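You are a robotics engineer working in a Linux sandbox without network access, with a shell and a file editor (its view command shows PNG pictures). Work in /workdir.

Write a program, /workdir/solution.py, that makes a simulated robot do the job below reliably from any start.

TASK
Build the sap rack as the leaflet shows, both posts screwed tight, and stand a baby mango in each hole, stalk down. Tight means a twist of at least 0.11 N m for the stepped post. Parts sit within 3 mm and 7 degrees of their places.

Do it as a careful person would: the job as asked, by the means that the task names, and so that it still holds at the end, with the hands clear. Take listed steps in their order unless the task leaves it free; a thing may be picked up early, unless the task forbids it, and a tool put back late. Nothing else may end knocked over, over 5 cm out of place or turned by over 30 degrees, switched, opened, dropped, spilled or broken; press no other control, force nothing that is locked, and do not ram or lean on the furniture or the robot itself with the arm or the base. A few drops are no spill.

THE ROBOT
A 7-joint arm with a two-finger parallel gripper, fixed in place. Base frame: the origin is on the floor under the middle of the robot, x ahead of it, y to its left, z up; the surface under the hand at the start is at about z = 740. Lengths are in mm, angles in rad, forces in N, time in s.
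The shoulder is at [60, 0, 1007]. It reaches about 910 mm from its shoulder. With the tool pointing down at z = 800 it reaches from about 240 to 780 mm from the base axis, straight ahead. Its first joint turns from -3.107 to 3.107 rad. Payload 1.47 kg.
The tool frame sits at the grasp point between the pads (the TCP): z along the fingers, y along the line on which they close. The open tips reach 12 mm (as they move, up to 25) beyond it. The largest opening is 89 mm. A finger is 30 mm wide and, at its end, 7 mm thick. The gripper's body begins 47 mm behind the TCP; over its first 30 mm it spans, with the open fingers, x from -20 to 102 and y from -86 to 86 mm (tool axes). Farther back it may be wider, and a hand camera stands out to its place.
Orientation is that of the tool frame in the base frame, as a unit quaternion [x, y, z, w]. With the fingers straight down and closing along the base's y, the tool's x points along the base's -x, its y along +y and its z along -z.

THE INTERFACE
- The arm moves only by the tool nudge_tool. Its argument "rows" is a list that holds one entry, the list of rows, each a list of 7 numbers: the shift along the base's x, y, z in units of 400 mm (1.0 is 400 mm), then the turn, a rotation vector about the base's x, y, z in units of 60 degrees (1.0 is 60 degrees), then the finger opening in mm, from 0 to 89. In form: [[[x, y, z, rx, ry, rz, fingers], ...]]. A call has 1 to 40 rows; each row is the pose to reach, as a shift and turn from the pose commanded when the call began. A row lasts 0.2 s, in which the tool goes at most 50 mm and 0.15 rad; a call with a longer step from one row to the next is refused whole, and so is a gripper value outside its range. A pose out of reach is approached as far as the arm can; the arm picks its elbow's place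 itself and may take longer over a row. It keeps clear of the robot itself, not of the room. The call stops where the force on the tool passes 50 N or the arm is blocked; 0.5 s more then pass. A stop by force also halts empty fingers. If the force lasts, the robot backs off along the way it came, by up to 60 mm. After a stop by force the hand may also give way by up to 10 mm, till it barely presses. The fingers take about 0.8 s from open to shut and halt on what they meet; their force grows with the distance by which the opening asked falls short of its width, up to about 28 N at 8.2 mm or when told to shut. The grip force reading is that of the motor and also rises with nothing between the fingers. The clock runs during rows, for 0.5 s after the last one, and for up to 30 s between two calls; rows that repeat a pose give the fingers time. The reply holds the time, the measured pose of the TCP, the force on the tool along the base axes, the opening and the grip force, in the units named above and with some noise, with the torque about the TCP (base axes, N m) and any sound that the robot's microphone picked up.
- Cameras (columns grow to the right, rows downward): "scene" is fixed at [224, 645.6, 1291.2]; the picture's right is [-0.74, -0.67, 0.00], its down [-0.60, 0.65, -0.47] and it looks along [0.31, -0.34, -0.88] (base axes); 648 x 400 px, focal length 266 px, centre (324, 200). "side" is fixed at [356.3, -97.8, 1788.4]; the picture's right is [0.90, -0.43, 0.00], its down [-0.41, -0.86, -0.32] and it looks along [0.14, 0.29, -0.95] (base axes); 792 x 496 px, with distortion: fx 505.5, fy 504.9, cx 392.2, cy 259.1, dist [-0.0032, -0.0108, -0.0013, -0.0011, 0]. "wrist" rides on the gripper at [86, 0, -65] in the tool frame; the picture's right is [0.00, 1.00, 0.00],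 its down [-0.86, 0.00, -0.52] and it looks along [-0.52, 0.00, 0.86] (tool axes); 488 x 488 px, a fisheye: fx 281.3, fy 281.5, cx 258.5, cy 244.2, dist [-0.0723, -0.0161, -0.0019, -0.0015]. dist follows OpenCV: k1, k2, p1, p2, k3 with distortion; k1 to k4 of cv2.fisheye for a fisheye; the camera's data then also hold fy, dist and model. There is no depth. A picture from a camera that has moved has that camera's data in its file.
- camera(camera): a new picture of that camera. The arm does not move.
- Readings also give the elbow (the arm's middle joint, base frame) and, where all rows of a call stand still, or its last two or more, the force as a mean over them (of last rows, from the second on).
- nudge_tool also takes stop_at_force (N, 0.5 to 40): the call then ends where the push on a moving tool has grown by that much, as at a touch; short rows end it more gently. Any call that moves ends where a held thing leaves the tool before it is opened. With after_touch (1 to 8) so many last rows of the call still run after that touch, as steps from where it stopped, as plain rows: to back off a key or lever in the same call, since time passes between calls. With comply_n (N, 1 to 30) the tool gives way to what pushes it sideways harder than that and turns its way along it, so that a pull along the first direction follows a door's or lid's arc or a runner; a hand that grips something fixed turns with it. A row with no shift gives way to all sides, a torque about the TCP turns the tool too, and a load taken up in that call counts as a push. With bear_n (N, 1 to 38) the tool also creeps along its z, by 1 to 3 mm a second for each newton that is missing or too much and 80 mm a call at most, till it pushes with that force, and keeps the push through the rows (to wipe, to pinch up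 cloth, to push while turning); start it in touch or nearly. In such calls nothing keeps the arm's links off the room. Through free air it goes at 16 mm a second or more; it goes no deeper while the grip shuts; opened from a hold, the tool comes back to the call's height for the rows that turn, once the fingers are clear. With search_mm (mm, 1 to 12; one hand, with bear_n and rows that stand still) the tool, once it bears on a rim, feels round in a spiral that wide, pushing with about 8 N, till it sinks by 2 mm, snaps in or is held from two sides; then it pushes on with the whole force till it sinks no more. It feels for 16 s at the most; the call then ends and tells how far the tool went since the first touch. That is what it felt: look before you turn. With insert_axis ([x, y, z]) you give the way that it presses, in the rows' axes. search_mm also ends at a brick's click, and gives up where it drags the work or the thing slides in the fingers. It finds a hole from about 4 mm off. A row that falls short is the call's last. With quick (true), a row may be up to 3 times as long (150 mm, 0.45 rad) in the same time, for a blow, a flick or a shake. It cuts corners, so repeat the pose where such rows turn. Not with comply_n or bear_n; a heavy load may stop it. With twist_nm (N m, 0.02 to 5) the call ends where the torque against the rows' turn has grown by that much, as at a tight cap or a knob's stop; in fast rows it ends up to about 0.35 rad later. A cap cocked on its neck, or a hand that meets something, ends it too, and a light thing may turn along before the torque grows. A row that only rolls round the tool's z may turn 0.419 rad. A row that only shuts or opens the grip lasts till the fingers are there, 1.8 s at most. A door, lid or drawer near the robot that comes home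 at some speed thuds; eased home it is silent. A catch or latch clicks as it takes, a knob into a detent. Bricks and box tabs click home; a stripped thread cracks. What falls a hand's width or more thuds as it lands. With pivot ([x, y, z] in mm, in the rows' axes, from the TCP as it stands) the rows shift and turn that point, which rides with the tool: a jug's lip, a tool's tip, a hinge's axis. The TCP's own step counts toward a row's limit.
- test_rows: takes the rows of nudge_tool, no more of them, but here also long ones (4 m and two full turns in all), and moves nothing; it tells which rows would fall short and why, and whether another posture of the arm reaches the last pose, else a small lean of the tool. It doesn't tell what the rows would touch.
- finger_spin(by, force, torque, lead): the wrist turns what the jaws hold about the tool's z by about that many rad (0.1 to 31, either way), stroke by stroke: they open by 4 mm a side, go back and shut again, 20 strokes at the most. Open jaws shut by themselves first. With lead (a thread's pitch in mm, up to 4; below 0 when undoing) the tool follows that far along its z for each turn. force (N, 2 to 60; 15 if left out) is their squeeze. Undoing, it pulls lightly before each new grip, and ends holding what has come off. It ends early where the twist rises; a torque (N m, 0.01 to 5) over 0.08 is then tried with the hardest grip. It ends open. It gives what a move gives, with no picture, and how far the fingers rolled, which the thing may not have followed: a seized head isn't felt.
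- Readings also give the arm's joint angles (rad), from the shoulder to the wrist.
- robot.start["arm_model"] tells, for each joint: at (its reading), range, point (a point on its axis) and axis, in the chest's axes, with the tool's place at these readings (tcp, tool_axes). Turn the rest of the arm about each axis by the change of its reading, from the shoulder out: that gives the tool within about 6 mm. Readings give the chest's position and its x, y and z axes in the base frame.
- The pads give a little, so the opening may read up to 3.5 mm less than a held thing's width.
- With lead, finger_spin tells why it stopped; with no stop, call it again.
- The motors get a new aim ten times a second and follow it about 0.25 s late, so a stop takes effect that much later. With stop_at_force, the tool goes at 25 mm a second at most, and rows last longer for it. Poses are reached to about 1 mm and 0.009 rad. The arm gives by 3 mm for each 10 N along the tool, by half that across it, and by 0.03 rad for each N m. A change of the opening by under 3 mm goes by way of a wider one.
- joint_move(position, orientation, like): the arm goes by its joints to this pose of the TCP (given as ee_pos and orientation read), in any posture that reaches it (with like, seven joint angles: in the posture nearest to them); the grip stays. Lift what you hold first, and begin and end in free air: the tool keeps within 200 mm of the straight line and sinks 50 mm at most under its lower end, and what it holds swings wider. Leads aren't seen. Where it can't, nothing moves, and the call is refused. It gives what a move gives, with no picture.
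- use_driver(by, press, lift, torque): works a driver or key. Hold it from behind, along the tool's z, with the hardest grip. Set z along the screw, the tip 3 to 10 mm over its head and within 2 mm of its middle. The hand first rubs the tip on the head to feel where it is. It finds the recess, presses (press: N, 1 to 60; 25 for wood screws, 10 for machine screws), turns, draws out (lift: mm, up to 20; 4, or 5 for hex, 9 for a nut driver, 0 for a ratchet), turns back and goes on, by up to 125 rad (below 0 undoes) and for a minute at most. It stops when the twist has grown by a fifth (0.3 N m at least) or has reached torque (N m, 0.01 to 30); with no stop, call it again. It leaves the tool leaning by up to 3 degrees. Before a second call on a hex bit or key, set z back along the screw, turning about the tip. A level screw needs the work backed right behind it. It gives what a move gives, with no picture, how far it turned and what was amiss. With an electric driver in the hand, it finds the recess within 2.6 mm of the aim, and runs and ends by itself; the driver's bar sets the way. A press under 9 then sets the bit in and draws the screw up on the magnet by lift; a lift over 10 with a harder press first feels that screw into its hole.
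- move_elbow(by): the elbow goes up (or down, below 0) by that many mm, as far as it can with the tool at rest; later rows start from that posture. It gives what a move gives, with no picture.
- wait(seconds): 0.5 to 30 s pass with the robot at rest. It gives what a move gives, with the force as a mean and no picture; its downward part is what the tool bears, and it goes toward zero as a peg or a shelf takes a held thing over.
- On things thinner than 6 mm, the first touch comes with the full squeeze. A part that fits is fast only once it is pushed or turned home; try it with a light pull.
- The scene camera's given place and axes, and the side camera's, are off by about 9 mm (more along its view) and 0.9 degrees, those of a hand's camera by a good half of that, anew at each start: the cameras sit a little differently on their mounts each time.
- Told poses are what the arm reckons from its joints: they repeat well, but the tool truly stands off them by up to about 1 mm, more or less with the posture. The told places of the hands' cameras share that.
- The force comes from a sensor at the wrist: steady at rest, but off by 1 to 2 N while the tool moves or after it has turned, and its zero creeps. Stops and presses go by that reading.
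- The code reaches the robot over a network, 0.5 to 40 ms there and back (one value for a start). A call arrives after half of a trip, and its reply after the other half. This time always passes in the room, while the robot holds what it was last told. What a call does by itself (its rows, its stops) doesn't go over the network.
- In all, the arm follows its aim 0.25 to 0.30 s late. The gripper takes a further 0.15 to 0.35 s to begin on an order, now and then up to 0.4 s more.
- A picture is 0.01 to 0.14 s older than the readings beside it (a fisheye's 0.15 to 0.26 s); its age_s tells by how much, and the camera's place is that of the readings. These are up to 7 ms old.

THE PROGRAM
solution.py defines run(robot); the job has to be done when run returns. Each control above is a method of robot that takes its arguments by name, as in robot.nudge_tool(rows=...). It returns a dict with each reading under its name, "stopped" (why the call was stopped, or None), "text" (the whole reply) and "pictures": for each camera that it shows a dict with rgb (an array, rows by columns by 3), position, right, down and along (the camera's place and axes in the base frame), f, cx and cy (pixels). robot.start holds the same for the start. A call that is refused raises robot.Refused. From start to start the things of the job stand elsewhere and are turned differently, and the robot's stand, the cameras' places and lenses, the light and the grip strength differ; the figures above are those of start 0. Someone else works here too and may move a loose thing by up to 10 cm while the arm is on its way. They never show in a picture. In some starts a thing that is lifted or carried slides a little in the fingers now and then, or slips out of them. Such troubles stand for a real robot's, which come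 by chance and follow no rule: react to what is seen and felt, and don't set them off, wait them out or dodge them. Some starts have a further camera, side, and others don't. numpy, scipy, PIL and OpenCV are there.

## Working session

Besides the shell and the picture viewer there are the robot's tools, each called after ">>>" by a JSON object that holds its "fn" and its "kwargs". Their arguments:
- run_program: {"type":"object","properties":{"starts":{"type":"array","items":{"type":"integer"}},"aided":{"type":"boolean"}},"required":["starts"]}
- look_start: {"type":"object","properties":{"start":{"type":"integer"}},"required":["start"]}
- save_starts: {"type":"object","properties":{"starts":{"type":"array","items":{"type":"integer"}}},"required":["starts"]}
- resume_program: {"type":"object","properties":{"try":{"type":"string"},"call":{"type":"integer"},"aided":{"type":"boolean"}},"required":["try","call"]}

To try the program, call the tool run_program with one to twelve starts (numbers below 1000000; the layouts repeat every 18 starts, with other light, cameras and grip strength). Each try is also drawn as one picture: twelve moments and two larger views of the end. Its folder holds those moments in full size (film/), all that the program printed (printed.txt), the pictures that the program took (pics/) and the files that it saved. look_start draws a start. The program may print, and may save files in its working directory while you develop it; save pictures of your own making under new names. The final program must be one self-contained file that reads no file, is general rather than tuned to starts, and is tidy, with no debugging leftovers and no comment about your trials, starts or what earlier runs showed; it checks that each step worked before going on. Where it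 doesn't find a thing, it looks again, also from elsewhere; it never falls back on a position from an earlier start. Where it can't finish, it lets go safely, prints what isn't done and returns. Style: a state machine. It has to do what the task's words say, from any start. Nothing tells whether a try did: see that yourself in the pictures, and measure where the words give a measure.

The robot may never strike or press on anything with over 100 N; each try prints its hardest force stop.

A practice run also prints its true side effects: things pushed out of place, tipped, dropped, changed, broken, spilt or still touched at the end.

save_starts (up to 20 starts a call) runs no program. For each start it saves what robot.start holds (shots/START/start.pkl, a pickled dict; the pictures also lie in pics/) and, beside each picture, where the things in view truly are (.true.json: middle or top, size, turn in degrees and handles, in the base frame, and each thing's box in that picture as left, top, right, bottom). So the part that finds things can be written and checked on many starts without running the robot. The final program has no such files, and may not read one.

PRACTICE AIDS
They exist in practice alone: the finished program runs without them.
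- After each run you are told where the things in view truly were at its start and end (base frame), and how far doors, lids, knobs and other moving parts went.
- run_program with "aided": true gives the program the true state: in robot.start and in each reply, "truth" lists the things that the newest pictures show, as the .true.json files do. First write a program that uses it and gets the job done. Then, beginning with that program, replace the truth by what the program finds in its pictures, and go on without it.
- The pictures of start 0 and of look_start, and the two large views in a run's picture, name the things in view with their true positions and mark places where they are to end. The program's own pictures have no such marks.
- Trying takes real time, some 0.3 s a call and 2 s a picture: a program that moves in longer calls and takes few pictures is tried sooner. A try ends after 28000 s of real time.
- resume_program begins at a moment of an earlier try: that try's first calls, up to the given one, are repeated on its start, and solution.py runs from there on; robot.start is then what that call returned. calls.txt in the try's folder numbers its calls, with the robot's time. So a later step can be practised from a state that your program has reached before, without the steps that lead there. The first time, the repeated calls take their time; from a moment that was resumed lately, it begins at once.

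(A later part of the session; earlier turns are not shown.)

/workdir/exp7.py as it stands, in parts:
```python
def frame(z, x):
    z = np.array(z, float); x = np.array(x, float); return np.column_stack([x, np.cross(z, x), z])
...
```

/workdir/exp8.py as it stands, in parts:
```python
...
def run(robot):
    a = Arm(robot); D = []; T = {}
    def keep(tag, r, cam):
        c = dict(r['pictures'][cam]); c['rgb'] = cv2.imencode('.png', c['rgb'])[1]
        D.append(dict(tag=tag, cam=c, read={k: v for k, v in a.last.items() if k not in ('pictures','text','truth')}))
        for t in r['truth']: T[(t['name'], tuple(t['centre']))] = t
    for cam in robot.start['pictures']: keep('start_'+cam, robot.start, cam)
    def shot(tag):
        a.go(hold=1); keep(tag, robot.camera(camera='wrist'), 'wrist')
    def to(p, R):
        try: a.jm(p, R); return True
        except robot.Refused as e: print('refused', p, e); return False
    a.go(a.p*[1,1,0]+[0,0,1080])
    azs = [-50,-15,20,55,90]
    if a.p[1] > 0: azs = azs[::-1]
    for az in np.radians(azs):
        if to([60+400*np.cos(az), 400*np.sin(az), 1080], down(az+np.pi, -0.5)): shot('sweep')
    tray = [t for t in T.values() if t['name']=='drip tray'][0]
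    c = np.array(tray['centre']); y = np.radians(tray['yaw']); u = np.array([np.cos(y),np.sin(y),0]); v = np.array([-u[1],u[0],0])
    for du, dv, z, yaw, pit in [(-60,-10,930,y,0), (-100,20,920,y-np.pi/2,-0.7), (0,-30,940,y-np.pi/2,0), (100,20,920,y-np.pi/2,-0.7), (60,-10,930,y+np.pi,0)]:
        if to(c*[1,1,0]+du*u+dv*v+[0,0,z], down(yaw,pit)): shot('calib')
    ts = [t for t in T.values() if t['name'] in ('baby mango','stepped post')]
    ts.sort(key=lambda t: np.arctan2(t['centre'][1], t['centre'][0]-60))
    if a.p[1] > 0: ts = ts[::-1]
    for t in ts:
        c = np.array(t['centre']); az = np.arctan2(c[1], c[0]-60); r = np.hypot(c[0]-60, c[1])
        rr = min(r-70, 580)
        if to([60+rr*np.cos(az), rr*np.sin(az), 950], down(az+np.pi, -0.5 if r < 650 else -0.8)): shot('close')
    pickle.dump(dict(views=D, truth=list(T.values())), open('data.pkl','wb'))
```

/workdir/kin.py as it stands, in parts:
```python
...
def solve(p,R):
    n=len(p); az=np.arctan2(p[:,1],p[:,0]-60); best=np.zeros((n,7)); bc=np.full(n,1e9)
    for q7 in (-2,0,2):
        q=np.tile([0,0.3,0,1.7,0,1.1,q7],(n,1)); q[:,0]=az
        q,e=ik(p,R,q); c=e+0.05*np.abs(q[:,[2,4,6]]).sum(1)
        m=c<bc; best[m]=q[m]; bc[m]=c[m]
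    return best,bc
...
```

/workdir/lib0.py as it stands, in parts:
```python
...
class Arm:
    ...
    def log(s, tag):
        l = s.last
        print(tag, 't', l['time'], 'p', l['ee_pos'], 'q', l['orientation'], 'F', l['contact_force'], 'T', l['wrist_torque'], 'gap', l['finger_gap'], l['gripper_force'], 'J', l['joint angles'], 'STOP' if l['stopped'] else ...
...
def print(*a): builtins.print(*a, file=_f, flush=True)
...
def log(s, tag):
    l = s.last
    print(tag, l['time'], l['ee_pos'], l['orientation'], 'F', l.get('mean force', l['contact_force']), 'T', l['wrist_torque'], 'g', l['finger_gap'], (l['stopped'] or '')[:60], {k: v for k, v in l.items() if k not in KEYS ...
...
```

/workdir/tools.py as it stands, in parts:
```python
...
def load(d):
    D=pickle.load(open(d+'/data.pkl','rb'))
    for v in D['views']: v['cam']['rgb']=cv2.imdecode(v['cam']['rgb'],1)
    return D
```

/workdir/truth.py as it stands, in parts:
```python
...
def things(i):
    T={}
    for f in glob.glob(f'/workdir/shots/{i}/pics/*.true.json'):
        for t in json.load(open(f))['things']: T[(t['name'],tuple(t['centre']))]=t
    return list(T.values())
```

View /workdir/v/a.png

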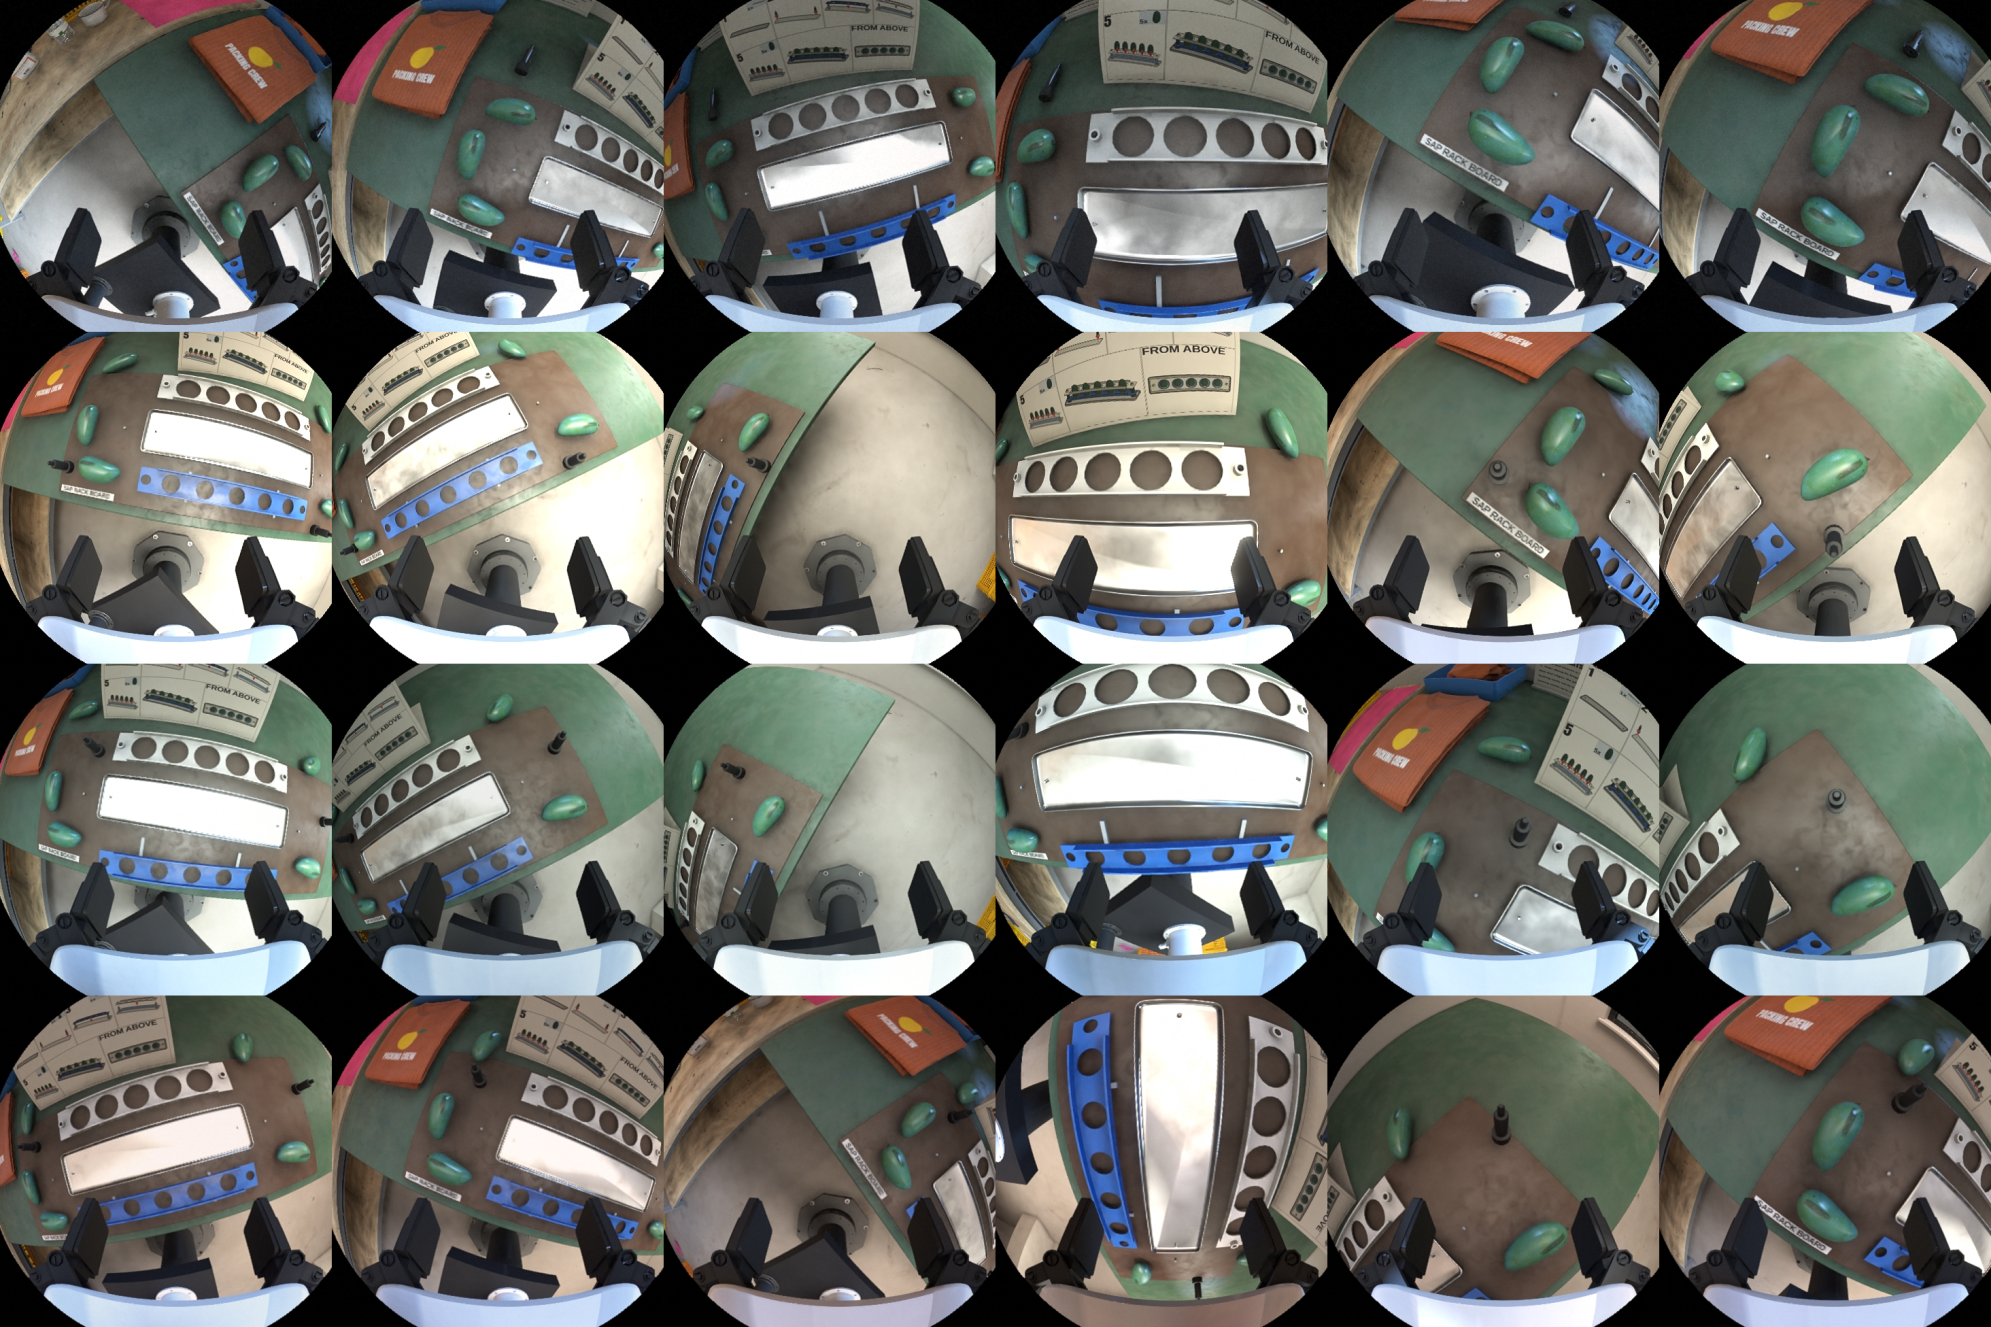

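```bash
cd /workdir; python3 -c "
from tools import *
from scipy.spatial.transform import Rotation as Rot
np.set_printoptions(precision=3,suppress=True,linewidth=150)
for s in (22,24,28):
    X=[]
    for v in load(f'runs/010_start{s}')['views']:
        if v['tag'] in('start_scene','start_side'): continue
        c=v['cam']; R=Rot.from_quat(v['read']['orientation']).as_matrix(); p=np.array(v['read']['ee_pos'])
        X.append(np.r_[R.T@(c['position']-p),R.T@c['along'],R.T@c['right']])
    X=np.array(X); print(X[0]); print(X[1:].mean(0)); print(X[1:].std(0), c['f'],c['cx'],c['cy'],c['dist'])
"; cat runs/010_start22/log.txt | cut -c1-110 | sed -n 2,22p
```

```text
[ 85.901   0.228 -63.3    -0.517   0.002   0.856   0.      1.     -0.002]
[ 85.676  -0.072 -63.497  -0.517  -0.001   0.856  -0.      1.      0.001]
[0.318 0.17  0.156 0.001 0.001 0.001 0.001 0.    0.001] 281.3 258.5 244.2 [-0.072 -0.016 -0.002 -0.002]
[ 86.2     0.    -63.7    -0.518   0.      0.855   0.002   1.      0.   ]
[ 85.767  -0.097 -63.611  -0.517   0.001   0.856   0.001   1.     -0.   ]
[0.274 0.185 0.162 0.001 0.001 0.    0.001 0.    0.001] 281.3 258.5 244.2 [-0.072 -0.016 -0.002 -0.002]
[ 86.2    -0.1   -63.2    -0.516   0.001   0.857   0.001   1.     -0.001]
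[ 85.708  -0.029 -63.292  -0.517  -0.001   0.856  -0.      1.      0.001]
[0.392 0.17  0.15  0.001 0.001 0.001 0.001 0.    0.001] 281.3 258.5 244.2 [-0.072 -0.016 -0.002 -0.002]
want [ 1.571 -0.652  0.     2.478  0.     0.815  0.   ]
jm 4.5 [60.3, 400.5, 1079.7] [0.685, 0.684, 0.176, -0.176] F [-0.1, 0.3, 0.6] T [-0.07, 0.08, -0.04] g 88.7  
go 5.5 [60.2, 400.3, 1079.9] [0.685, 0.685, 0.176, -0.177] F [-0.31, 0.47, 0.52] T [-0.1, 0.07, -0.04] g 88.7 
want [ 0.96  -0.652  0.     2.478 -0.     0.815  0.   ]
jm 7.1 [290.2, 327.2, 1080.3] [0.859, 0.449, 0.218, -0.116] F [-1.0, 0.5, 0.5] T [-0.09, -0.01, -0.12] g 88.7 
go 8.1 [289.8, 327.4, 1080.3] [0.859, 0.449, 0.219, -0.115] F [-0.88, 0.41, 0.34] T [-0.06, -0.01, -0.11] g 88
want [ 0.349 -0.652 -0.     2.478 -0.     0.815 -0.   ]
jm 9.6 [435.5, 136.2, 1079.8] [0.954, 0.168, 0.245, -0.045] F [-0.8, 0.5, 0.6] T [-0.09, 0.04, -0.11] g 88.7  
go 10.5 [436.0, 136.8, 1080.1] [0.954, 0.169, 0.246, -0.043] F [-0.63, 0.78, 0.61] T [-0.12, 0.08, -0.11] g 88
want [-0.262 -0.652  0.     2.478 -0.     0.815  0.   ]
jm 12.2 [446.1, -104.4, 1079.9] [0.961, -0.126, 0.244, 0.03] F [-0.3, 0.6, 0.3] T [-0.05, 0.09, -0.08] g 88.7 
go 13.2 [446.2, -103.9, 1079.8] [0.961, -0.125, 0.244, 0.031] F [-0.74, 0.83, 0.58] T [-0.09, 0.05, -0.09] g 8
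want [-0.873 -0.652 -0.     2.478 -0.     0.815 -0.   ]
jm 14.9 [317.0, -306.8, 1079.6] [0.878, -0.411, 0.224, 0.104] F [-0.1, 0.9, 0.5] T [-0.07, 0.09, -0.08] g 88.7
go 15.8 [317.2, -306.5, 1079.6] [0.878, -0.41, 0.224, 0.104] F [-0.37, 0.86, 0.59] T [-0.07, 0.04, -0.06] g 88
want [-0.251 -0.179 -0.     2.345 -0.     0.976 -1.822]
jm 18.7 [449.7, -99.2, 929.6] [0.706, 0.708, -0.001, 0.001] F [-0.2, 0.9, 0.4] T [-0.13, 0.02, -0.04] g 88.7  
go 19.6 [449.7, -99.5, 929.9] [0.707, 0.707, -0.001, 0.001] F [-0.38, 0.62, 0.37] T [-0.08, 0.01, -0.05] g 88.
want [ 0.18  -0.346 -0.193  2.83   0.77  -0.07  -0.812]
jm 21.6 [479.8, -60.4, 920.4] [0.94, -0.002, 0.342, -0.002] F [-0.6, 0.6, 0.7] T [-0.05, 0.11, -0.1] g 88.7  
go 22.6 [479.9, -60.3, 920.1] [0.94, 0.0, 0.341, -0.001] F [-0.8, 0.6, 0.63] T [-0.06, 0.09, -0.1] g 88.7  
```

```bash
mkdir -p /workdir/src; cd /workdir/src; cat > a_head.py <<'E'
"""Builds the sap rack and stands a baby mango, stalk down, in each of its holes.

Lengths are in mm, angles in rad, forces in N. Poses are 4 x 4 matrices in the base frame.
"""
import itertools
from dataclasses import dataclass

import cv2
import numpy as np
from scipy.spatial.transform import Rotation

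UP = np.array([0.0, 0.0, 1.0])


# ---------------------------------------------------------------- geometry

def pose(rotation=np.eye(3), position=(0, 0, 0)):
    T = np.eye(4)
    T[:3, :3], T[:3, 3] = rotation, position
    return T


def turn(vector):
    return Rotation.from_rotvec(vector).as_matrix()


def turn_between(A, B):
    """The rotation vector that takes the orientation of pose A to that of pose B."""
    return Rotation.from_matrix(B[..., :3, :3] @ np.swapaxes(A[..., :3, :3], -1, -2)).as_rotvec()


def flat_pose(position, yaw):
    return pose(turn(yaw * UP), position)


def axes_pose(x, z, position):
    """The pose with this z axis and with its x axis as near to x as can be."""
    z = unit(z)
    y = unit(np.cross(z, x))
    return pose(np.column_stack([np.cross(y, z), y, z]), position)


def shifted(T, shift):
    return pose(T[:3, :3], T[:3, 3] + shift)


def stepped(T, step):
    """T after a shift and a turn about its own origin, both along the base axes."""
    return pose(turn(step[3:]) @ T[:3, :3], T[:3, 3] + step[:3])


def inverse(T):
    return pose(T[:3, :3].T, -T[:3, :3].T @ T[:3, 3])


def place(T, points):
    return np.asarray(points) @ T[:3, :3].T + T[:3, 3]


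def local(T, points):
    return (np.asarray(points) - T[:3, 3]) @ T[:3, :3]


def length(v):
    return np.sqrt(np.sum(np.square(v), axis=-1))


def unit(v):
    v = np.asarray(v, float)
    return v / (length(v)[..., None] + 1e-12)


def heading(v):
    return np.arctan2(v[1], v[0])


def angle_between(a, b):
    return np.arccos(np.clip(unit(a) @ unit(b), -1, 1))
E
cat > b_shapes.py <<'E'


# ---------------------------------------------------------------- shapes of the things

def block(*excess):
    """Signed distance to a solid, from how far a point lies beyond each of its bounds."""
    excess = np.broadcast_arrays(*excess)
    outside = np.sqrt(sum(np.maximum(e, 0) ** 2 for e in excess))
    return outside + np.minimum(np.maximum.reduce(excess), 0)


def span(value, low, high):
    return np.maximum(low - value, value - high)


def segment(start, end, spacing):
    start, end = np.array(start, float), np.array(end, float)
    count = max(1, int(length(end - start) / spacing))
    points = start + np.outer((np.arange(count) + 0.5) / count, end - start)
    return np.hstack([points, np.tile(unit(end - start), (count, 1))])


def circle(x, z, radius, count):
    a = (np.arange(count) + 0.5) * 2 * np.pi / count
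    c, s = np.cos(a), np.sin(a)
    return np.column_stack([x + radius * c, radius * s, z + 0 * a, -s, c, 0 * a])


class Shape:
    """A rigid body: a signed distance, and edges (point, tangent) that may form its outline."""
    cue = 'light'
    edges = np.zeros((0, 6))

    def distance(self, p):
        raise NotImplementedError

    def outline(self, eye):
        """Points of the outline as seen from eye, with their outward normals."""
        points, ray = self.edges[:, :3], unit(self.edges[:, :3] - eye)
        normal = np.cross(self.edges[:, 3:], ray)
        clear = length(normal) > 0.25
        points, ray, normal = points[clear], ray[clear], unit(normal[clear])
        along = (ray[:, None] * np.arange(-28, 28.1, 0.8)[:, None]).astype(np.float32)

        def meets(start, rows):
            return self.distance(start[rows, None].astype(np.float32) + along[rows]).min(1) < 0

        every = np.ones(len(points), bool)
        ahead, behind = meets(points + 0.7 * normal, every), meets(points - 0.7 * normal, every)
        normal[ahead] *= -1
        rim = ahead != behind
        rim[rim] = ~meets(points + 2.5 * normal, rim)
        return points[rim], normal[rim]


class Rail(Shape):
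    """A channel with five holes and an eye at each end. Origin: the middle of its underside."""
    HALF, HEIGHT, PLATE, WALL, WALL_HALF, PITCH, EYE_AT = 224.0, 18.0, 4.0, 3.0, 184.0, 76.0, 208.0

    def __init__(self, name, cue, width, hole, eye, collar, seat):
        self.name, self.cue, self.width, self.seat = name, cue, width, seat
        self.hole, self.eye, self.collar = hole / 2, eye / 2, collar / 2
        x, y, w, edges = self.HALF, width / 2, self.WALL_HALF, []
        for z in (0, self.PLATE):
            edges += [circle(k * self.PITCH, z, self.hole, 20) for k in range(-2, 3)]
            for s in (-1, 1):
                edges.append(segment((s * x, -y, z), (s * x, y, z), 7))
                edges += [segment((s * w, t * y, z), (s * x, t * y, z), 10) for t in (-1, 1)]
                if not collar:
                    edges.append(circle(s * self.EYE_AT, z, self.eye, 12))
        for s in (-1, 1):
            for at, z in ((y, 0), (y, self.HEIGHT), (y - self.WALL, self.HEIGHT)):
                edges.append(segment((-w, s * at, z), (w, s * at, z), 12))
        self.edges = np.vstack(edges)

    def distance(self, p):
        x, y, z = np.abs(p[..., 0]), np.abs(p[..., 1]), p[..., 2]
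        to_hole = np.hypot(x - self.PITCH * np.minimum(np.round(x / self.PITCH), 2), y)
        to_eye = np.hypot(x - self.EYE_AT, y)
        half = self.width / 2
        bounds = np.maximum.reduce([x - self.HALF, y - half, self.hole - to_hole, self.eye - to_eye])
        d = np.minimum(block(bounds, span(z, 0, self.PLATE)),
                       block(x - self.WALL_HALF, span(y, half - self.WALL, half), span(z, 0, self.HEIGHT)))
        if self.collar:
            d = np.minimum(d, block(span(to_eye, self.eye, self.collar), span(z, 0, 14)))
        return d


class Tray(Shape):
    """The drip tray. Origin: the middle of its underside."""
    name = 'drip tray'
    cue = 'any'
    HALF, HALF_WIDTH, HEIGHT, FLOOR, STUD_TOP = 235.0, 55.0, 16.0, 4.0, 15.0

    def __init__(self):
        x, y, z = self.HALF, self.HALF_WIDTH, self.HEIGHT - 1
        self.edges = np.vstack([part for s in (-1, 1) for part in (
            segment((15 - x, s * y, z), (x - 15, s * y, z), 10), segment((s * x, 15 - y, z), (s * x, y - 15, z), 4))])

    def distance(self, p):
        rim = np.maximum(np.abs(p[..., 0]) - self.HALF, np.abs(p[..., 1]) - self.HALF_WIDTH)
        return np.minimum(block(rim, span(p[..., 2], 0, self.FLOOR)),
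                          block(span(rim, -7, 0), span(p[..., 2], 0, self.HEIGHT)))

    def outline(self, eye):
        points, tangent = self.edges[:, :3], self.edges[:, 3:]
        normal = unit(np.cross(tangent, points - eye))
        outward = np.cross(tangent, UP)
        outward *= np.sign(np.sum(outward * points, 1))[:, None]
        return points, normal * np.sign(np.sum(normal * outward, 1))[:, None]


class Post(Shape):
    """The stepped post. Origin: the middle of its foot's underside, z toward the pin."""
    name = 'stepped post'
    cue = 'dark'
    STEPS = ((16.0, 0.0, 22.0), (10.0, 22.0, 80.0), (5.0, 80.0, 97.0), (3.0, 97.0, 102.0))
    HEIGHT, SHAFT = 102.0, 20.0

    def distance(self, p):
        r = np.hypot(p[..., 0], p[..., 1])
        return np.minimum.reduce([block(r - radius, span(p[..., 2], low, high)) for radius, low, high in self.STEPS])

    def outline(self, eye):
        edges = [circle(0, z, 15.6, 18) for z in (0.4, 21.6)] + [circle(0, 79.2, 9.4, 12), circle(0, 101.7, 2.2, 6)]
        for radius, low, high in self.STEPS[:3]:
            spread = np.arccos(min(1, radius / (np.hypot(*eye[:2]) + 1e-9)))
            for a in heading(eye) + np.array([-spread, spread]):
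                x, y = radius * np.cos(a), radius * np.sin(a)
                edges.append(segment((x, y, low + 1), (x, y, high - 1), 3))
        self.edges = np.vstack(edges)
        return super().outline(eye)


class Mango(Shape):
    """A baby mango. Origin: its middle, z from the stalk to the tip, x across its wider side."""
    name = 'baby mango'
    cue = 'colour'
    MIDDLE, HALF = 1.5, 53.5
    WIDE = (0, 0, 0, -4.0, 26.5)
    THICK = (0, 0, 0, -3.5, 24.0)
    BEND = (0, 0, 4.0, 0, 0)

    def __init__(self):
        t, a = np.meshgrid(np.sin(np.linspace(-1.52, 1.52, 61)), np.arange(60) * np.pi / 30, indexing='ij')
        self.grid = self.surface(t, a)
        self.normals = unit(np.cross(self.surface(t, a + 1e-4) - self.grid, self.surface(t + 1e-5, a) - self.grid))

    def surface(self, t, a):
        round_off = np.sqrt(1 - t * t)
        return np.stack([np.polyval(self.BEND, t) + np.polyval(self.WIDE, t) * round_off * np.cos(a),
                         np.polyval(self.THICK, t) * round_off * np.sin(a), self.MIDDLE + self.HALF * t], -1)

    def distance(self, p):
        t = (p[..., 2] - self.MIDDLE) / self.HALF
        s = np.clip(t, -1, 1)
        wide, thick = np.polyval(self.WIDE, s), np.polyval(self.THICK, s)
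        x, y = (p[..., 0] - np.polyval(self.BEND, s)) / wide, p[..., 1] / thick
        k = np.sqrt(x * x + y * y + t * t)
        return k * (k - 1) / (np.sqrt((x / wide) ** 2 + (y / thick) ** 2 + (t / self.HALF) ** 2) + 1e-9)

    def outline(self, eye):
        points, normals = self.grid.reshape(-1, 3), self.normals.reshape(-1, 3)
        ray = unit(points - eye)
        facing = np.abs(np.sum(normals * ray, 1))
        across = axes_pose([0.6, 0.7, 0.4], eye, (0, 0, 0))
        flat = local(across, points)
        sector = (np.arctan2(flat[:, 1], flat[:, 0]) * 36 / np.pi // 1).astype(int)
        order = np.lexsort((facing, sector))
        best = order[np.unique(sector[order], return_index=True)[1]]
        return points[best], normals[best]


class Leaflet(Shape):
    """A stiff sheet that leans on a strut. Origin: the middle of its lower edge, y to its back."""
    name = 'leaflet'
    cue = 'any'
    HALF, BACK, HEIGHT, DEPTH = 210.0, 134.0, 265.0, 193.0

    def __init__(self):
        x, y, z = self.HALF, self.BACK, self.HEIGHT
        corners = [(-x, 0, 0), (x, 0, 0), (x, y, z), (-x, y, z)]
        self.edges = np.vstack([segment(corners[k - 1], corners[k], 10) for k in range(4)])

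    def distance(self, p):
        front = (p[..., 2] * self.BACK - p[..., 1] * self.HEIGHT) / np.hypot(self.BACK, self.HEIGHT)
        return block(np.abs(p[..., 0]) - self.HALF, np.maximum(front, p[..., 2] - self.HEIGHT), p[..., 1] - self.DEPTH)

    def outline(self, eye):
        points = self.edges[:, :3]
        normal = unit(np.cross(self.edges[:, 3:], points - eye))
        return points, normal * np.sign(np.sum(normal * (points - points.mean(0)), 1))[:, None]


class Slab(Shape):
    """A box. Origin: the middle of its underside."""
    name = 'slab'
    cue = 'colour'

    def __init__(self, half_x, half_y, height):
        self.half, self.height = np.array([half_x, half_y]), height
        corners = [(-half_x, -half_y, height), (half_x, -half_y, height), (half_x, half_y, height), (-half_x, half_y, height)]
        self.edges = np.vstack([segment(corners[k - 1], corners[k], 15) for k in range(4)])

    def distance(self, p):
        return block(np.abs(p[..., 0]) - self.half[0], np.abs(p[..., 1]) - self.half[1], span(p[..., 2], 0, self.height))

    outline = Leaflet.outline


REST = Rail('rest rail', 'blue', width=56.0, hole=40.0, eye=22.0, collar=0.0, seat=22.0)
GUIDE = Rail('guide rail', 'light', width=78.0, hole=62.0, eye=12.0, collar=18.0, seat=80.0)
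TRAY, POST, MANGO, LEAFLET, BOARD = Tray(), Post(), Mango(), Leaflet(), Slab(450.0, 180.0, 8.0)


@dataclass(eq=False)
class Thing:
    shape: Shape
    pose: np.ndarray
    support: float = 0.0

    @property
    def at(self):
        return self.pose[:3, 3]

    @property
    def axis(self):
        return self.pose[:3, 2]

    def distance(self, points):
        return self.shape.distance(local(self.pose, points))
E
cat > c_vision.py <<'E'


# ---------------------------------------------------------------- pictures

CAMERA_MOUNT = axes_pose([0, 1, 0], [-0.5174, 0, 0.8557], (85.7, 0, -63.5))


def finger_reach(gap):
    """How far the fingertips stand beyond the TCP at this opening."""
    return 25 - 13 * (max(gap - 5, 0) / 84) ** 2.2


def hand_boxes(gap):
    """The fingers, their links and the palm as (low corner, high corner) in the tool frame."""
    y, tip = gap / 2, finger_reach(gap)
    side = [((-15, y, tip - 12), (15, y + 7, tip)), ((-15, y, tip - 38), (15, y + 12, tip - 12)),
            ((-15, y - 3, tip - 52), (15, y + 21, tip - 36)), ((-9, y, tip - 90), (9, y + 43, tip - 48))]
    mirrored = [((a[0], -b[1], a[2]), (b[0], -a[1], b[2])) for a, b in side]
    return side + mirrored + [((-26, -52, -100), (26, 52, -47))]


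def sample(image, uv):
    uv = np.asarray(uv, np.float32)
    grid = uv.reshape(-1, uv.shape[-2], 2) if uv.ndim > 2 else uv[:, None]
    values = cv2.remap(image, grid, None, cv2.INTER_LINEAR, borderMode=cv2.BORDER_CONSTANT)
    return values.reshape(uv.shape[:-1] + image.shape[2:])


class View:
    """One picture. `mount` is the correction to its camera's told pose, shared between pictures."""

    def __init__(self, picture, mount, gap=None):
        self.told = axes_pose(picture['right'], picture['along'], picture['position'])
        self.mount = mount
        self.focal = np.array([picture['f'], picture.get('fy', picture['f'])])
        self.centre = np.array([picture['cx'], picture['cy']])
        self.bend = picture['dist'][:4] if picture.get('model') == 'fisheye' else None
        self.rgb = cv2.GaussianBlur(picture['rgb'].astype(np.float32) / 255, (0, 0), 0.6)
        self.cues = {}
        self.open = np.zeros(self.rgb.shape[:2], np.float32)
        self.open[4:-4, 4:-4] = 1
        if gap is not None:
            self.mask_hand(gap)

    @property
    def pose(self):
        return self.told @ self.mount.correction

    @property
    def tool(self):
        return self.told @ inverse(CAMERA_MOUNT)

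    def project(self, points):
        p = local(self.pose, points)
        if self.bend is None:
            return self.centre + self.focal * p[..., :2] / np.maximum(p[..., 2:], 1)
        radius = length(p[..., :2]) + 1e-9
        angle = np.arctan2(radius, p[..., 2])
        bent = np.where(angle < 1.3, angle * np.polyval([*self.bend[::-1], 1], angle ** 2), 3 * angle)
        return self.centre + self.focal * p[..., :2] * (bent / radius)[..., None]

    def mask_hand(self, gap):
        rows, columns = np.indices(self.open.shape)
        self.open[np.hypot(columns - self.centre[0], rows - self.centre[1]) > 0.92 * self.focal[0]] = 0
        slack = 1.5 if self.mount.known else 6.0
        for low, high in hand_boxes(gap):
            ticks = [np.linspace(a - slack, b + slack, 4) for a, b in zip(low, high)]
            uv = self.project(place(self.tool, np.array(list(itertools.product(*ticks)))))
            cv2.fillConvexPoly(self.open, cv2.convexHull(np.round(uv).astype(np.int32)), 0)

    def cue(self, name):
        """A picture in which the named quality of a thing is high."""
        if name not in self.cues:
            r, g, b = np.moveaxis(np.log(self.rgb + 0.06), -1, 0)
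            light = (r + g + b) / 3
            self.cues[name] = {
                'light': lambda: light, 'any': lambda: light[..., None], 'dark': lambda: -light,
                'blue': lambda: b - r, 'green': lambda: g - 0.65 * r - 0.35 * b, 'orange': lambda: r - (g + b) / 2,
                'colour': lambda: np.dstack([0.8 * light, 1.6 * (g - r), g - b]),
            }[name]()
        return self.cues[name]

    def plan(self, image, points):
        """The image at these points in space, and whether each of them is in sight."""
        uv = self.project(points)
        return sample(image, uv), sample(self.open, uv) > 0.99


@dataclass
class Mount:
    correction: np.ndarray
    known: bool = False


# ---------------------------------------------------------------- fitting shapes to pictures

@dataclass
class Match:
    """Outline points, the pixels that each moves per mm, and how far off its edge was found."""
    points: np.ndarray
    slope: np.ndarray
    offset: np.ndarray
    strength: np.ndarray


def visible_outline(thing, view, others):
    eye = view.pose[:3, 3]
    points, normals = thing.shape.outline(local(thing.pose, eye))
    world = place(thing.pose, points)
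    keep = sample(view.open, view.project(world)) > 0.99 if len(world) else np.zeros(0, bool)
    for other in others:
        if other is not thing and keep.any():
            rays = world[keep, None] + unit(eye - world[keep])[:, None] * np.arange(3, 140, 3.0)[:, None]
            keep[keep] = other.distance(rays).min(1) > 1.0
    return points[keep], normals[keep]


def match_edges(thing, view, outline, reach):
    """Looks across the outline, `reach` pixels to each side, for the picture's edges."""
    points, normals = place(thing.pose, outline[0]), outline[1] @ thing.pose[:3, :3].T
    uv = view.project(points)
    jacobian = np.stack([view.project(points + step) - uv for step in 0.1 * np.eye(3)], -1) * 10
    tangent = np.einsum('nij,nj->ni', jacobian, unit(np.cross(normals, points - view.pose[:3, 3])))
    across = unit(np.column_stack([tangent[:, 1], -tangent[:, 0]]))
    across *= np.sign(np.einsum('ni,nij,nj->n', across, jacobian, normals))[:, None]
    ticks = np.arange(-reach - 2.5, reach + 2.6, 0.5)
    lines = uv[:, None] + ticks[:, None] * across[:, None]

    def profile(image):
        return sum(sample(image, lines + k * unit(tangent)[:, None]) for k in (-1, 0, 1)) / 3

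    cue = profile(view.cue(thing.shape.cue))
    rise = cue[:, :-4] - cue[:, 4:]
    rise = length(rise) if rise.ndim == 3 else rise
    rise = (rise * (sample(view.open, lines)[:, 2:-2] > 0.99))[:, 3:-3]
    middle = ticks[5:-5]
    best = np.argmax(np.sqrt(np.maximum(rise, 0)) * np.exp(-0.5 * (middle / (reach + 1)) ** 2), 1)
    rows = np.arange(len(points))[:, None]
    strength = rise[rows[:, 0], best] * (best > 0) * (best < len(middle) - 1)
    colours = profile(view.rgb)[rows, best[:, None] + np.arange(1, 10)]
    steps = np.maximum(np.einsum('nkc,nc->nk', np.diff(colours, axis=1), colours[:, -1] - colours[:, 0]), 0) ** 2
    offset = middle[best] + steps @ np.arange(-1.75, 2, 0.5) / (steps.sum(1) + 1e-12)
    return Match(points, np.einsum('ni,nij->nj', across, jacobian), offset, strength)


def held_near(start, shift, tilt, spin=None, height=None):
    """A prior that keeps a thing near a pose; tilt and spin are about its own z axis."""
    weights = np.zeros((6, 6))
    weights[:3, :3] = np.diag(1 / np.array([shift, shift, height or shift]))
    weights[3:, 3:] = np.diag(1 / np.array([tilt, tilt, spin or tilt])) @ start[:3, :3].T
    return start, weights


def fit(things, views, priors, reaches=(8, 4, 2), others=(), mount=None):
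    """Moves the things (and the camera's mount, if given) till their outlines meet the pictures' edges."""
    size = 6 * len(things) + 6
    for reach in reaches:
        pairs = [(k, view, visible_outline(thing, view, others)) for k, thing in enumerate(things) for view in views]
        for _ in range(3):
            rows, offsets, weights = [np.zeros((0, size))], [[]], [[]]
            for k, view, outline in pairs:
                if len(outline[0]) < 4:
                    continue
                m = match_edges(things[k], view, outline, reach)
                row = np.zeros((len(m.points), size))
                row[:, 6 * k:6 * k + 6] = np.hstack([m.slope, np.cross(m.points - things[k].at, m.slope)])
                if view.mount is mount:
                    R, eye = view.pose[:3, :3], view.pose[:3, 3]
                    row[:, -6:] = -np.hstack([m.slope @ R, np.cross(m.points - eye, m.slope) @ R])
                rows.append(row)
                offsets.append(m.offset)
                weights.append(np.clip(m.strength / 0.25, 0, 1))
            A, b, w = np.vstack(rows), np.concatenate(offsets), np.concatenate(weights)
            pulls = [(k, weight, np.r_[start[:3, 3] - things[k].at, turn_between(things[k].pose, start)])
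                     for k, (start, weight) in enumerate(priors)]
            drift = np.zeros(6) if mount is None else -np.r_[mount.correction[:3, 3], turn_between(pose(), mount.correction)]
            pulls.append((len(things), np.diag([1 / 6] * 3 + [1 / 0.015] * 3), drift))
            H, g = np.zeros((size, size)), np.zeros(size)
            for k, weight, error in pulls:
                H[6 * k:6 * k + 6, 6 * k:6 * k + 6] = weight.T @ weight
                g[6 * k:6 * k + 6] = weight.T @ weight @ error
            step = np.zeros(size)
            for scale in (0.6, 0.3, 0.2, 0.2):
                robust = w / (1 + ((b - A @ step) / (0.2 + scale * reach)) ** 2) ** 2
                step = np.linalg.solve(H + A.T @ (A * robust[:, None]), g + A.T @ (robust * b))
            for k, thing in enumerate(things):
                thing.pose = stepped(thing.pose, step[6 * k:6 * k + 6])
            if mount is not None:
                mount.correction = mount.correction @ stepped(pose(), step[-6:])


def edge_support(thing, view, others=()):
    """The share of the outline in sight that lies on an edge, and how many points are in sight."""
    outline = visible_outline(thing, view, others)
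    if len(outline[0]) < 4:
        return 0.0, 0
    m = match_edges(thing, view, outline, 3)
    return float(np.mean(np.clip(m.strength / 0.2, 0, 1) * (np.abs(m.offset) < 1.2))), len(m.offset)
E
cd ..; cat > build.sh <<'E'
#!/bin/bash
cd /workdir; cat src/[a-z]_*.py > core.py
E
chmod +x build.sh; ./build.sh
cat > dev.py <<'E'
from core import *
from tools import load, grid
import pickle, glob, time
np.set_printoptions(precision=2, suppress=True, linewidth=160)
def views_of(D, mount, tags):
    return [View(v['cam'], mount, v['read']['finger_gap']) for v in D['views'] if v['tag'] in tags]
def true_thing(t):
    c=np.array(t['centre'],float); y=np.radians(t['yaw']); n=t['name']; d=np.array([np.cos(y),np.sin(y),0])
    if n=='rest rail': return Thing(REST, flat_pose(c-[0,0,9],y))
    if n=='guide rail': return Thing(GUIDE, flat_pose(c-[0,0,9],y))
    if n=='drip tray': return Thing(TRAY, flat_pose(c-[0,0,8],y))
    if n=='sap rack board': return Thing(BOARD, flat_pose([c[0],c[1],740],y))
    if n=='sap rack leaflet': T=flat_pose([c[0],c[1],740],y); return Thing(LEAFLET, shifted(T,-96.5*T[:3,1]))
    if n=='stepped post':
        if t['tilt']<20: return Thing(POST, flat_pose(c-[0,0,51],0))
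        z=d*np.sin(np.radians(t['tilt']))+UP*np.cos(np.radians(t['tilt'])); return Thing(POST, axes_pose(UP,z,c-51*z))
    if n=='baby mango':
        z=-(d+0.1*UP); return Thing(MANGO, axes_pose(np.cross(z,UP),z,c))
def draw(view, things, others=(), s=2, crop=None):
    im=cv2.resize((np.clip(view.rgb,0,1)[:,:,::-1]*255*(0.6+0.4*view.open[...,None])).astype(np.uint8),None,fx=s,fy=s,interpolation=cv2.INTER_CUBIC)
    for t in things:
        o=visible_outline(t,view,others)
        if len(o[0])<4: continue
        m=match_edges(t,view,o,3); uv=(view.project(m.points)+.5)*s-.5
        for p,off,st in zip(uv,m.offset,m.strength):
            cv2.circle(im,tuple(int(x) for x in np.round(p*4)),5,(0,255,0) if abs(off)<1.2 and st>.1 else (0,0,255),-1,cv2.LINE_AA,2)
    if crop is not None:
        c=view.project(things[0].at if crop[0] is None else crop[0])*s; w=crop[1]
        im=cv2.getRectSubPix(im,(w,w),(float(c[0]),float(c[1])))
    return im
def mstr(m): return np.r_[m.correction[:3,3], np.degrees(turn_between(pose(),m.correction))]
E
cat > t1.py <<'E'
from dev import *
for s in (22,24,28,30,32,35):
    D=load(f'runs/010_start{s}'); M=Mount(pose()); V=views_of(D,M,('calib',))
    T=[true_thing(t) for t in D['truth'] if 'rail' in t['name'] and t['tilt']==0]
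    T0=[t.pose.copy() for t in T]; t0=time.time()
    fit(T,V,[held_near(t.pose,30,0.05) for t in T],(14,8,4,2,2),mount=M)
    print(s,mstr(M),[ (t.at-a[:3,3], np.degrees(turn_between(a,t.pose))) for t,a in zip(T,T0)],round(time.time()-t0,1))
    print('   ',[round(edge_support(t,v)[0],2) for t in T for v in V])
    if s==24:
        M.known=True; V=views_of(D,M,('calib',))
        A=[true_thing(t) for t in D['truth'] if 'rail' not in t['name']]
        grid([draw(v,T+[a for a in A if a]) for v in (V[0],V[2])],2)
E
python3 t1.py
```

```text
22 [ 3.72 -2.68  6.82 -0.53  0.3  -0.34] [(array([ 0.11,  0.  , -1.28]), array([ 0.01, -0.02, -0.03]))] 0.3
    [0.9, 0.81, 0.73, 0.82, 0.86]
24 [5.8  1.91 1.38 0.77 0.05 0.06] [(array([-0.37,  0.45, -0.98]), array([-0.24,  0.19,  0.07])), (array([-0.15,  0.13, -0.38]), array([ 0.6 , -0.88,  0.07]))] 0.6
    [1.0, 0.0, 0.99, 0.0, 0.99, 0.96, 0.85, 0.79, 0.85, 1.0]
28 [-1.64  3.   -2.96  0.02 -0.1   0.38] [(array([-0.31, -0.12, -1.44]), array([-0.38,  0.46,  0.35])), (array([-0.37,  0.18, -1.38]), array([ 0.52, -0.51,  0.04]))] 0.5
    [0.96, 0.0, 0.93, 0.0, 1.0, 0.96, 0.84, 0.81, 0.84, 1.0]
30 [ 5.06 -2.43 11.72  0.23 -0.03 -0.08] [(array([ 0.26, -0.46, -1.46]), array([-0.29,  0.16,  0.04])), (array([-0.36,  0.14, -1.12]), array([ 0.17, -0.44, -0.01]))] 0.5
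    [0.99, 0.0, 0.96, 0.0, 0.98, 0.85, 0.8, 0.74, 0.83, 1.0]
32 [ 2.65  0.98 -5.83  0.16 -0.3  -0.5 ] [(array([-0.52,  0.29, -1.72]), array([ 0.6 , -0.76,  0.03]))] 0.3
    [0.91, 0.83, 0.82, 0.87, 0.98]
35 [-0.1   1.86  3.27  0.23  0.07  0.2 ] [(array([ 0.59,  0.66, -1.83]), array([-0.11, -0.29,  0.15])), (array([ 0.74,  1.46, -0.91]), array([-0.14, -1.08,  0.15]))] 0.6
    [1.0, 0.0, 0.99, 0.0, 0.99, 0.92, 0.83, 0.8, 0.86, 0.97]
```

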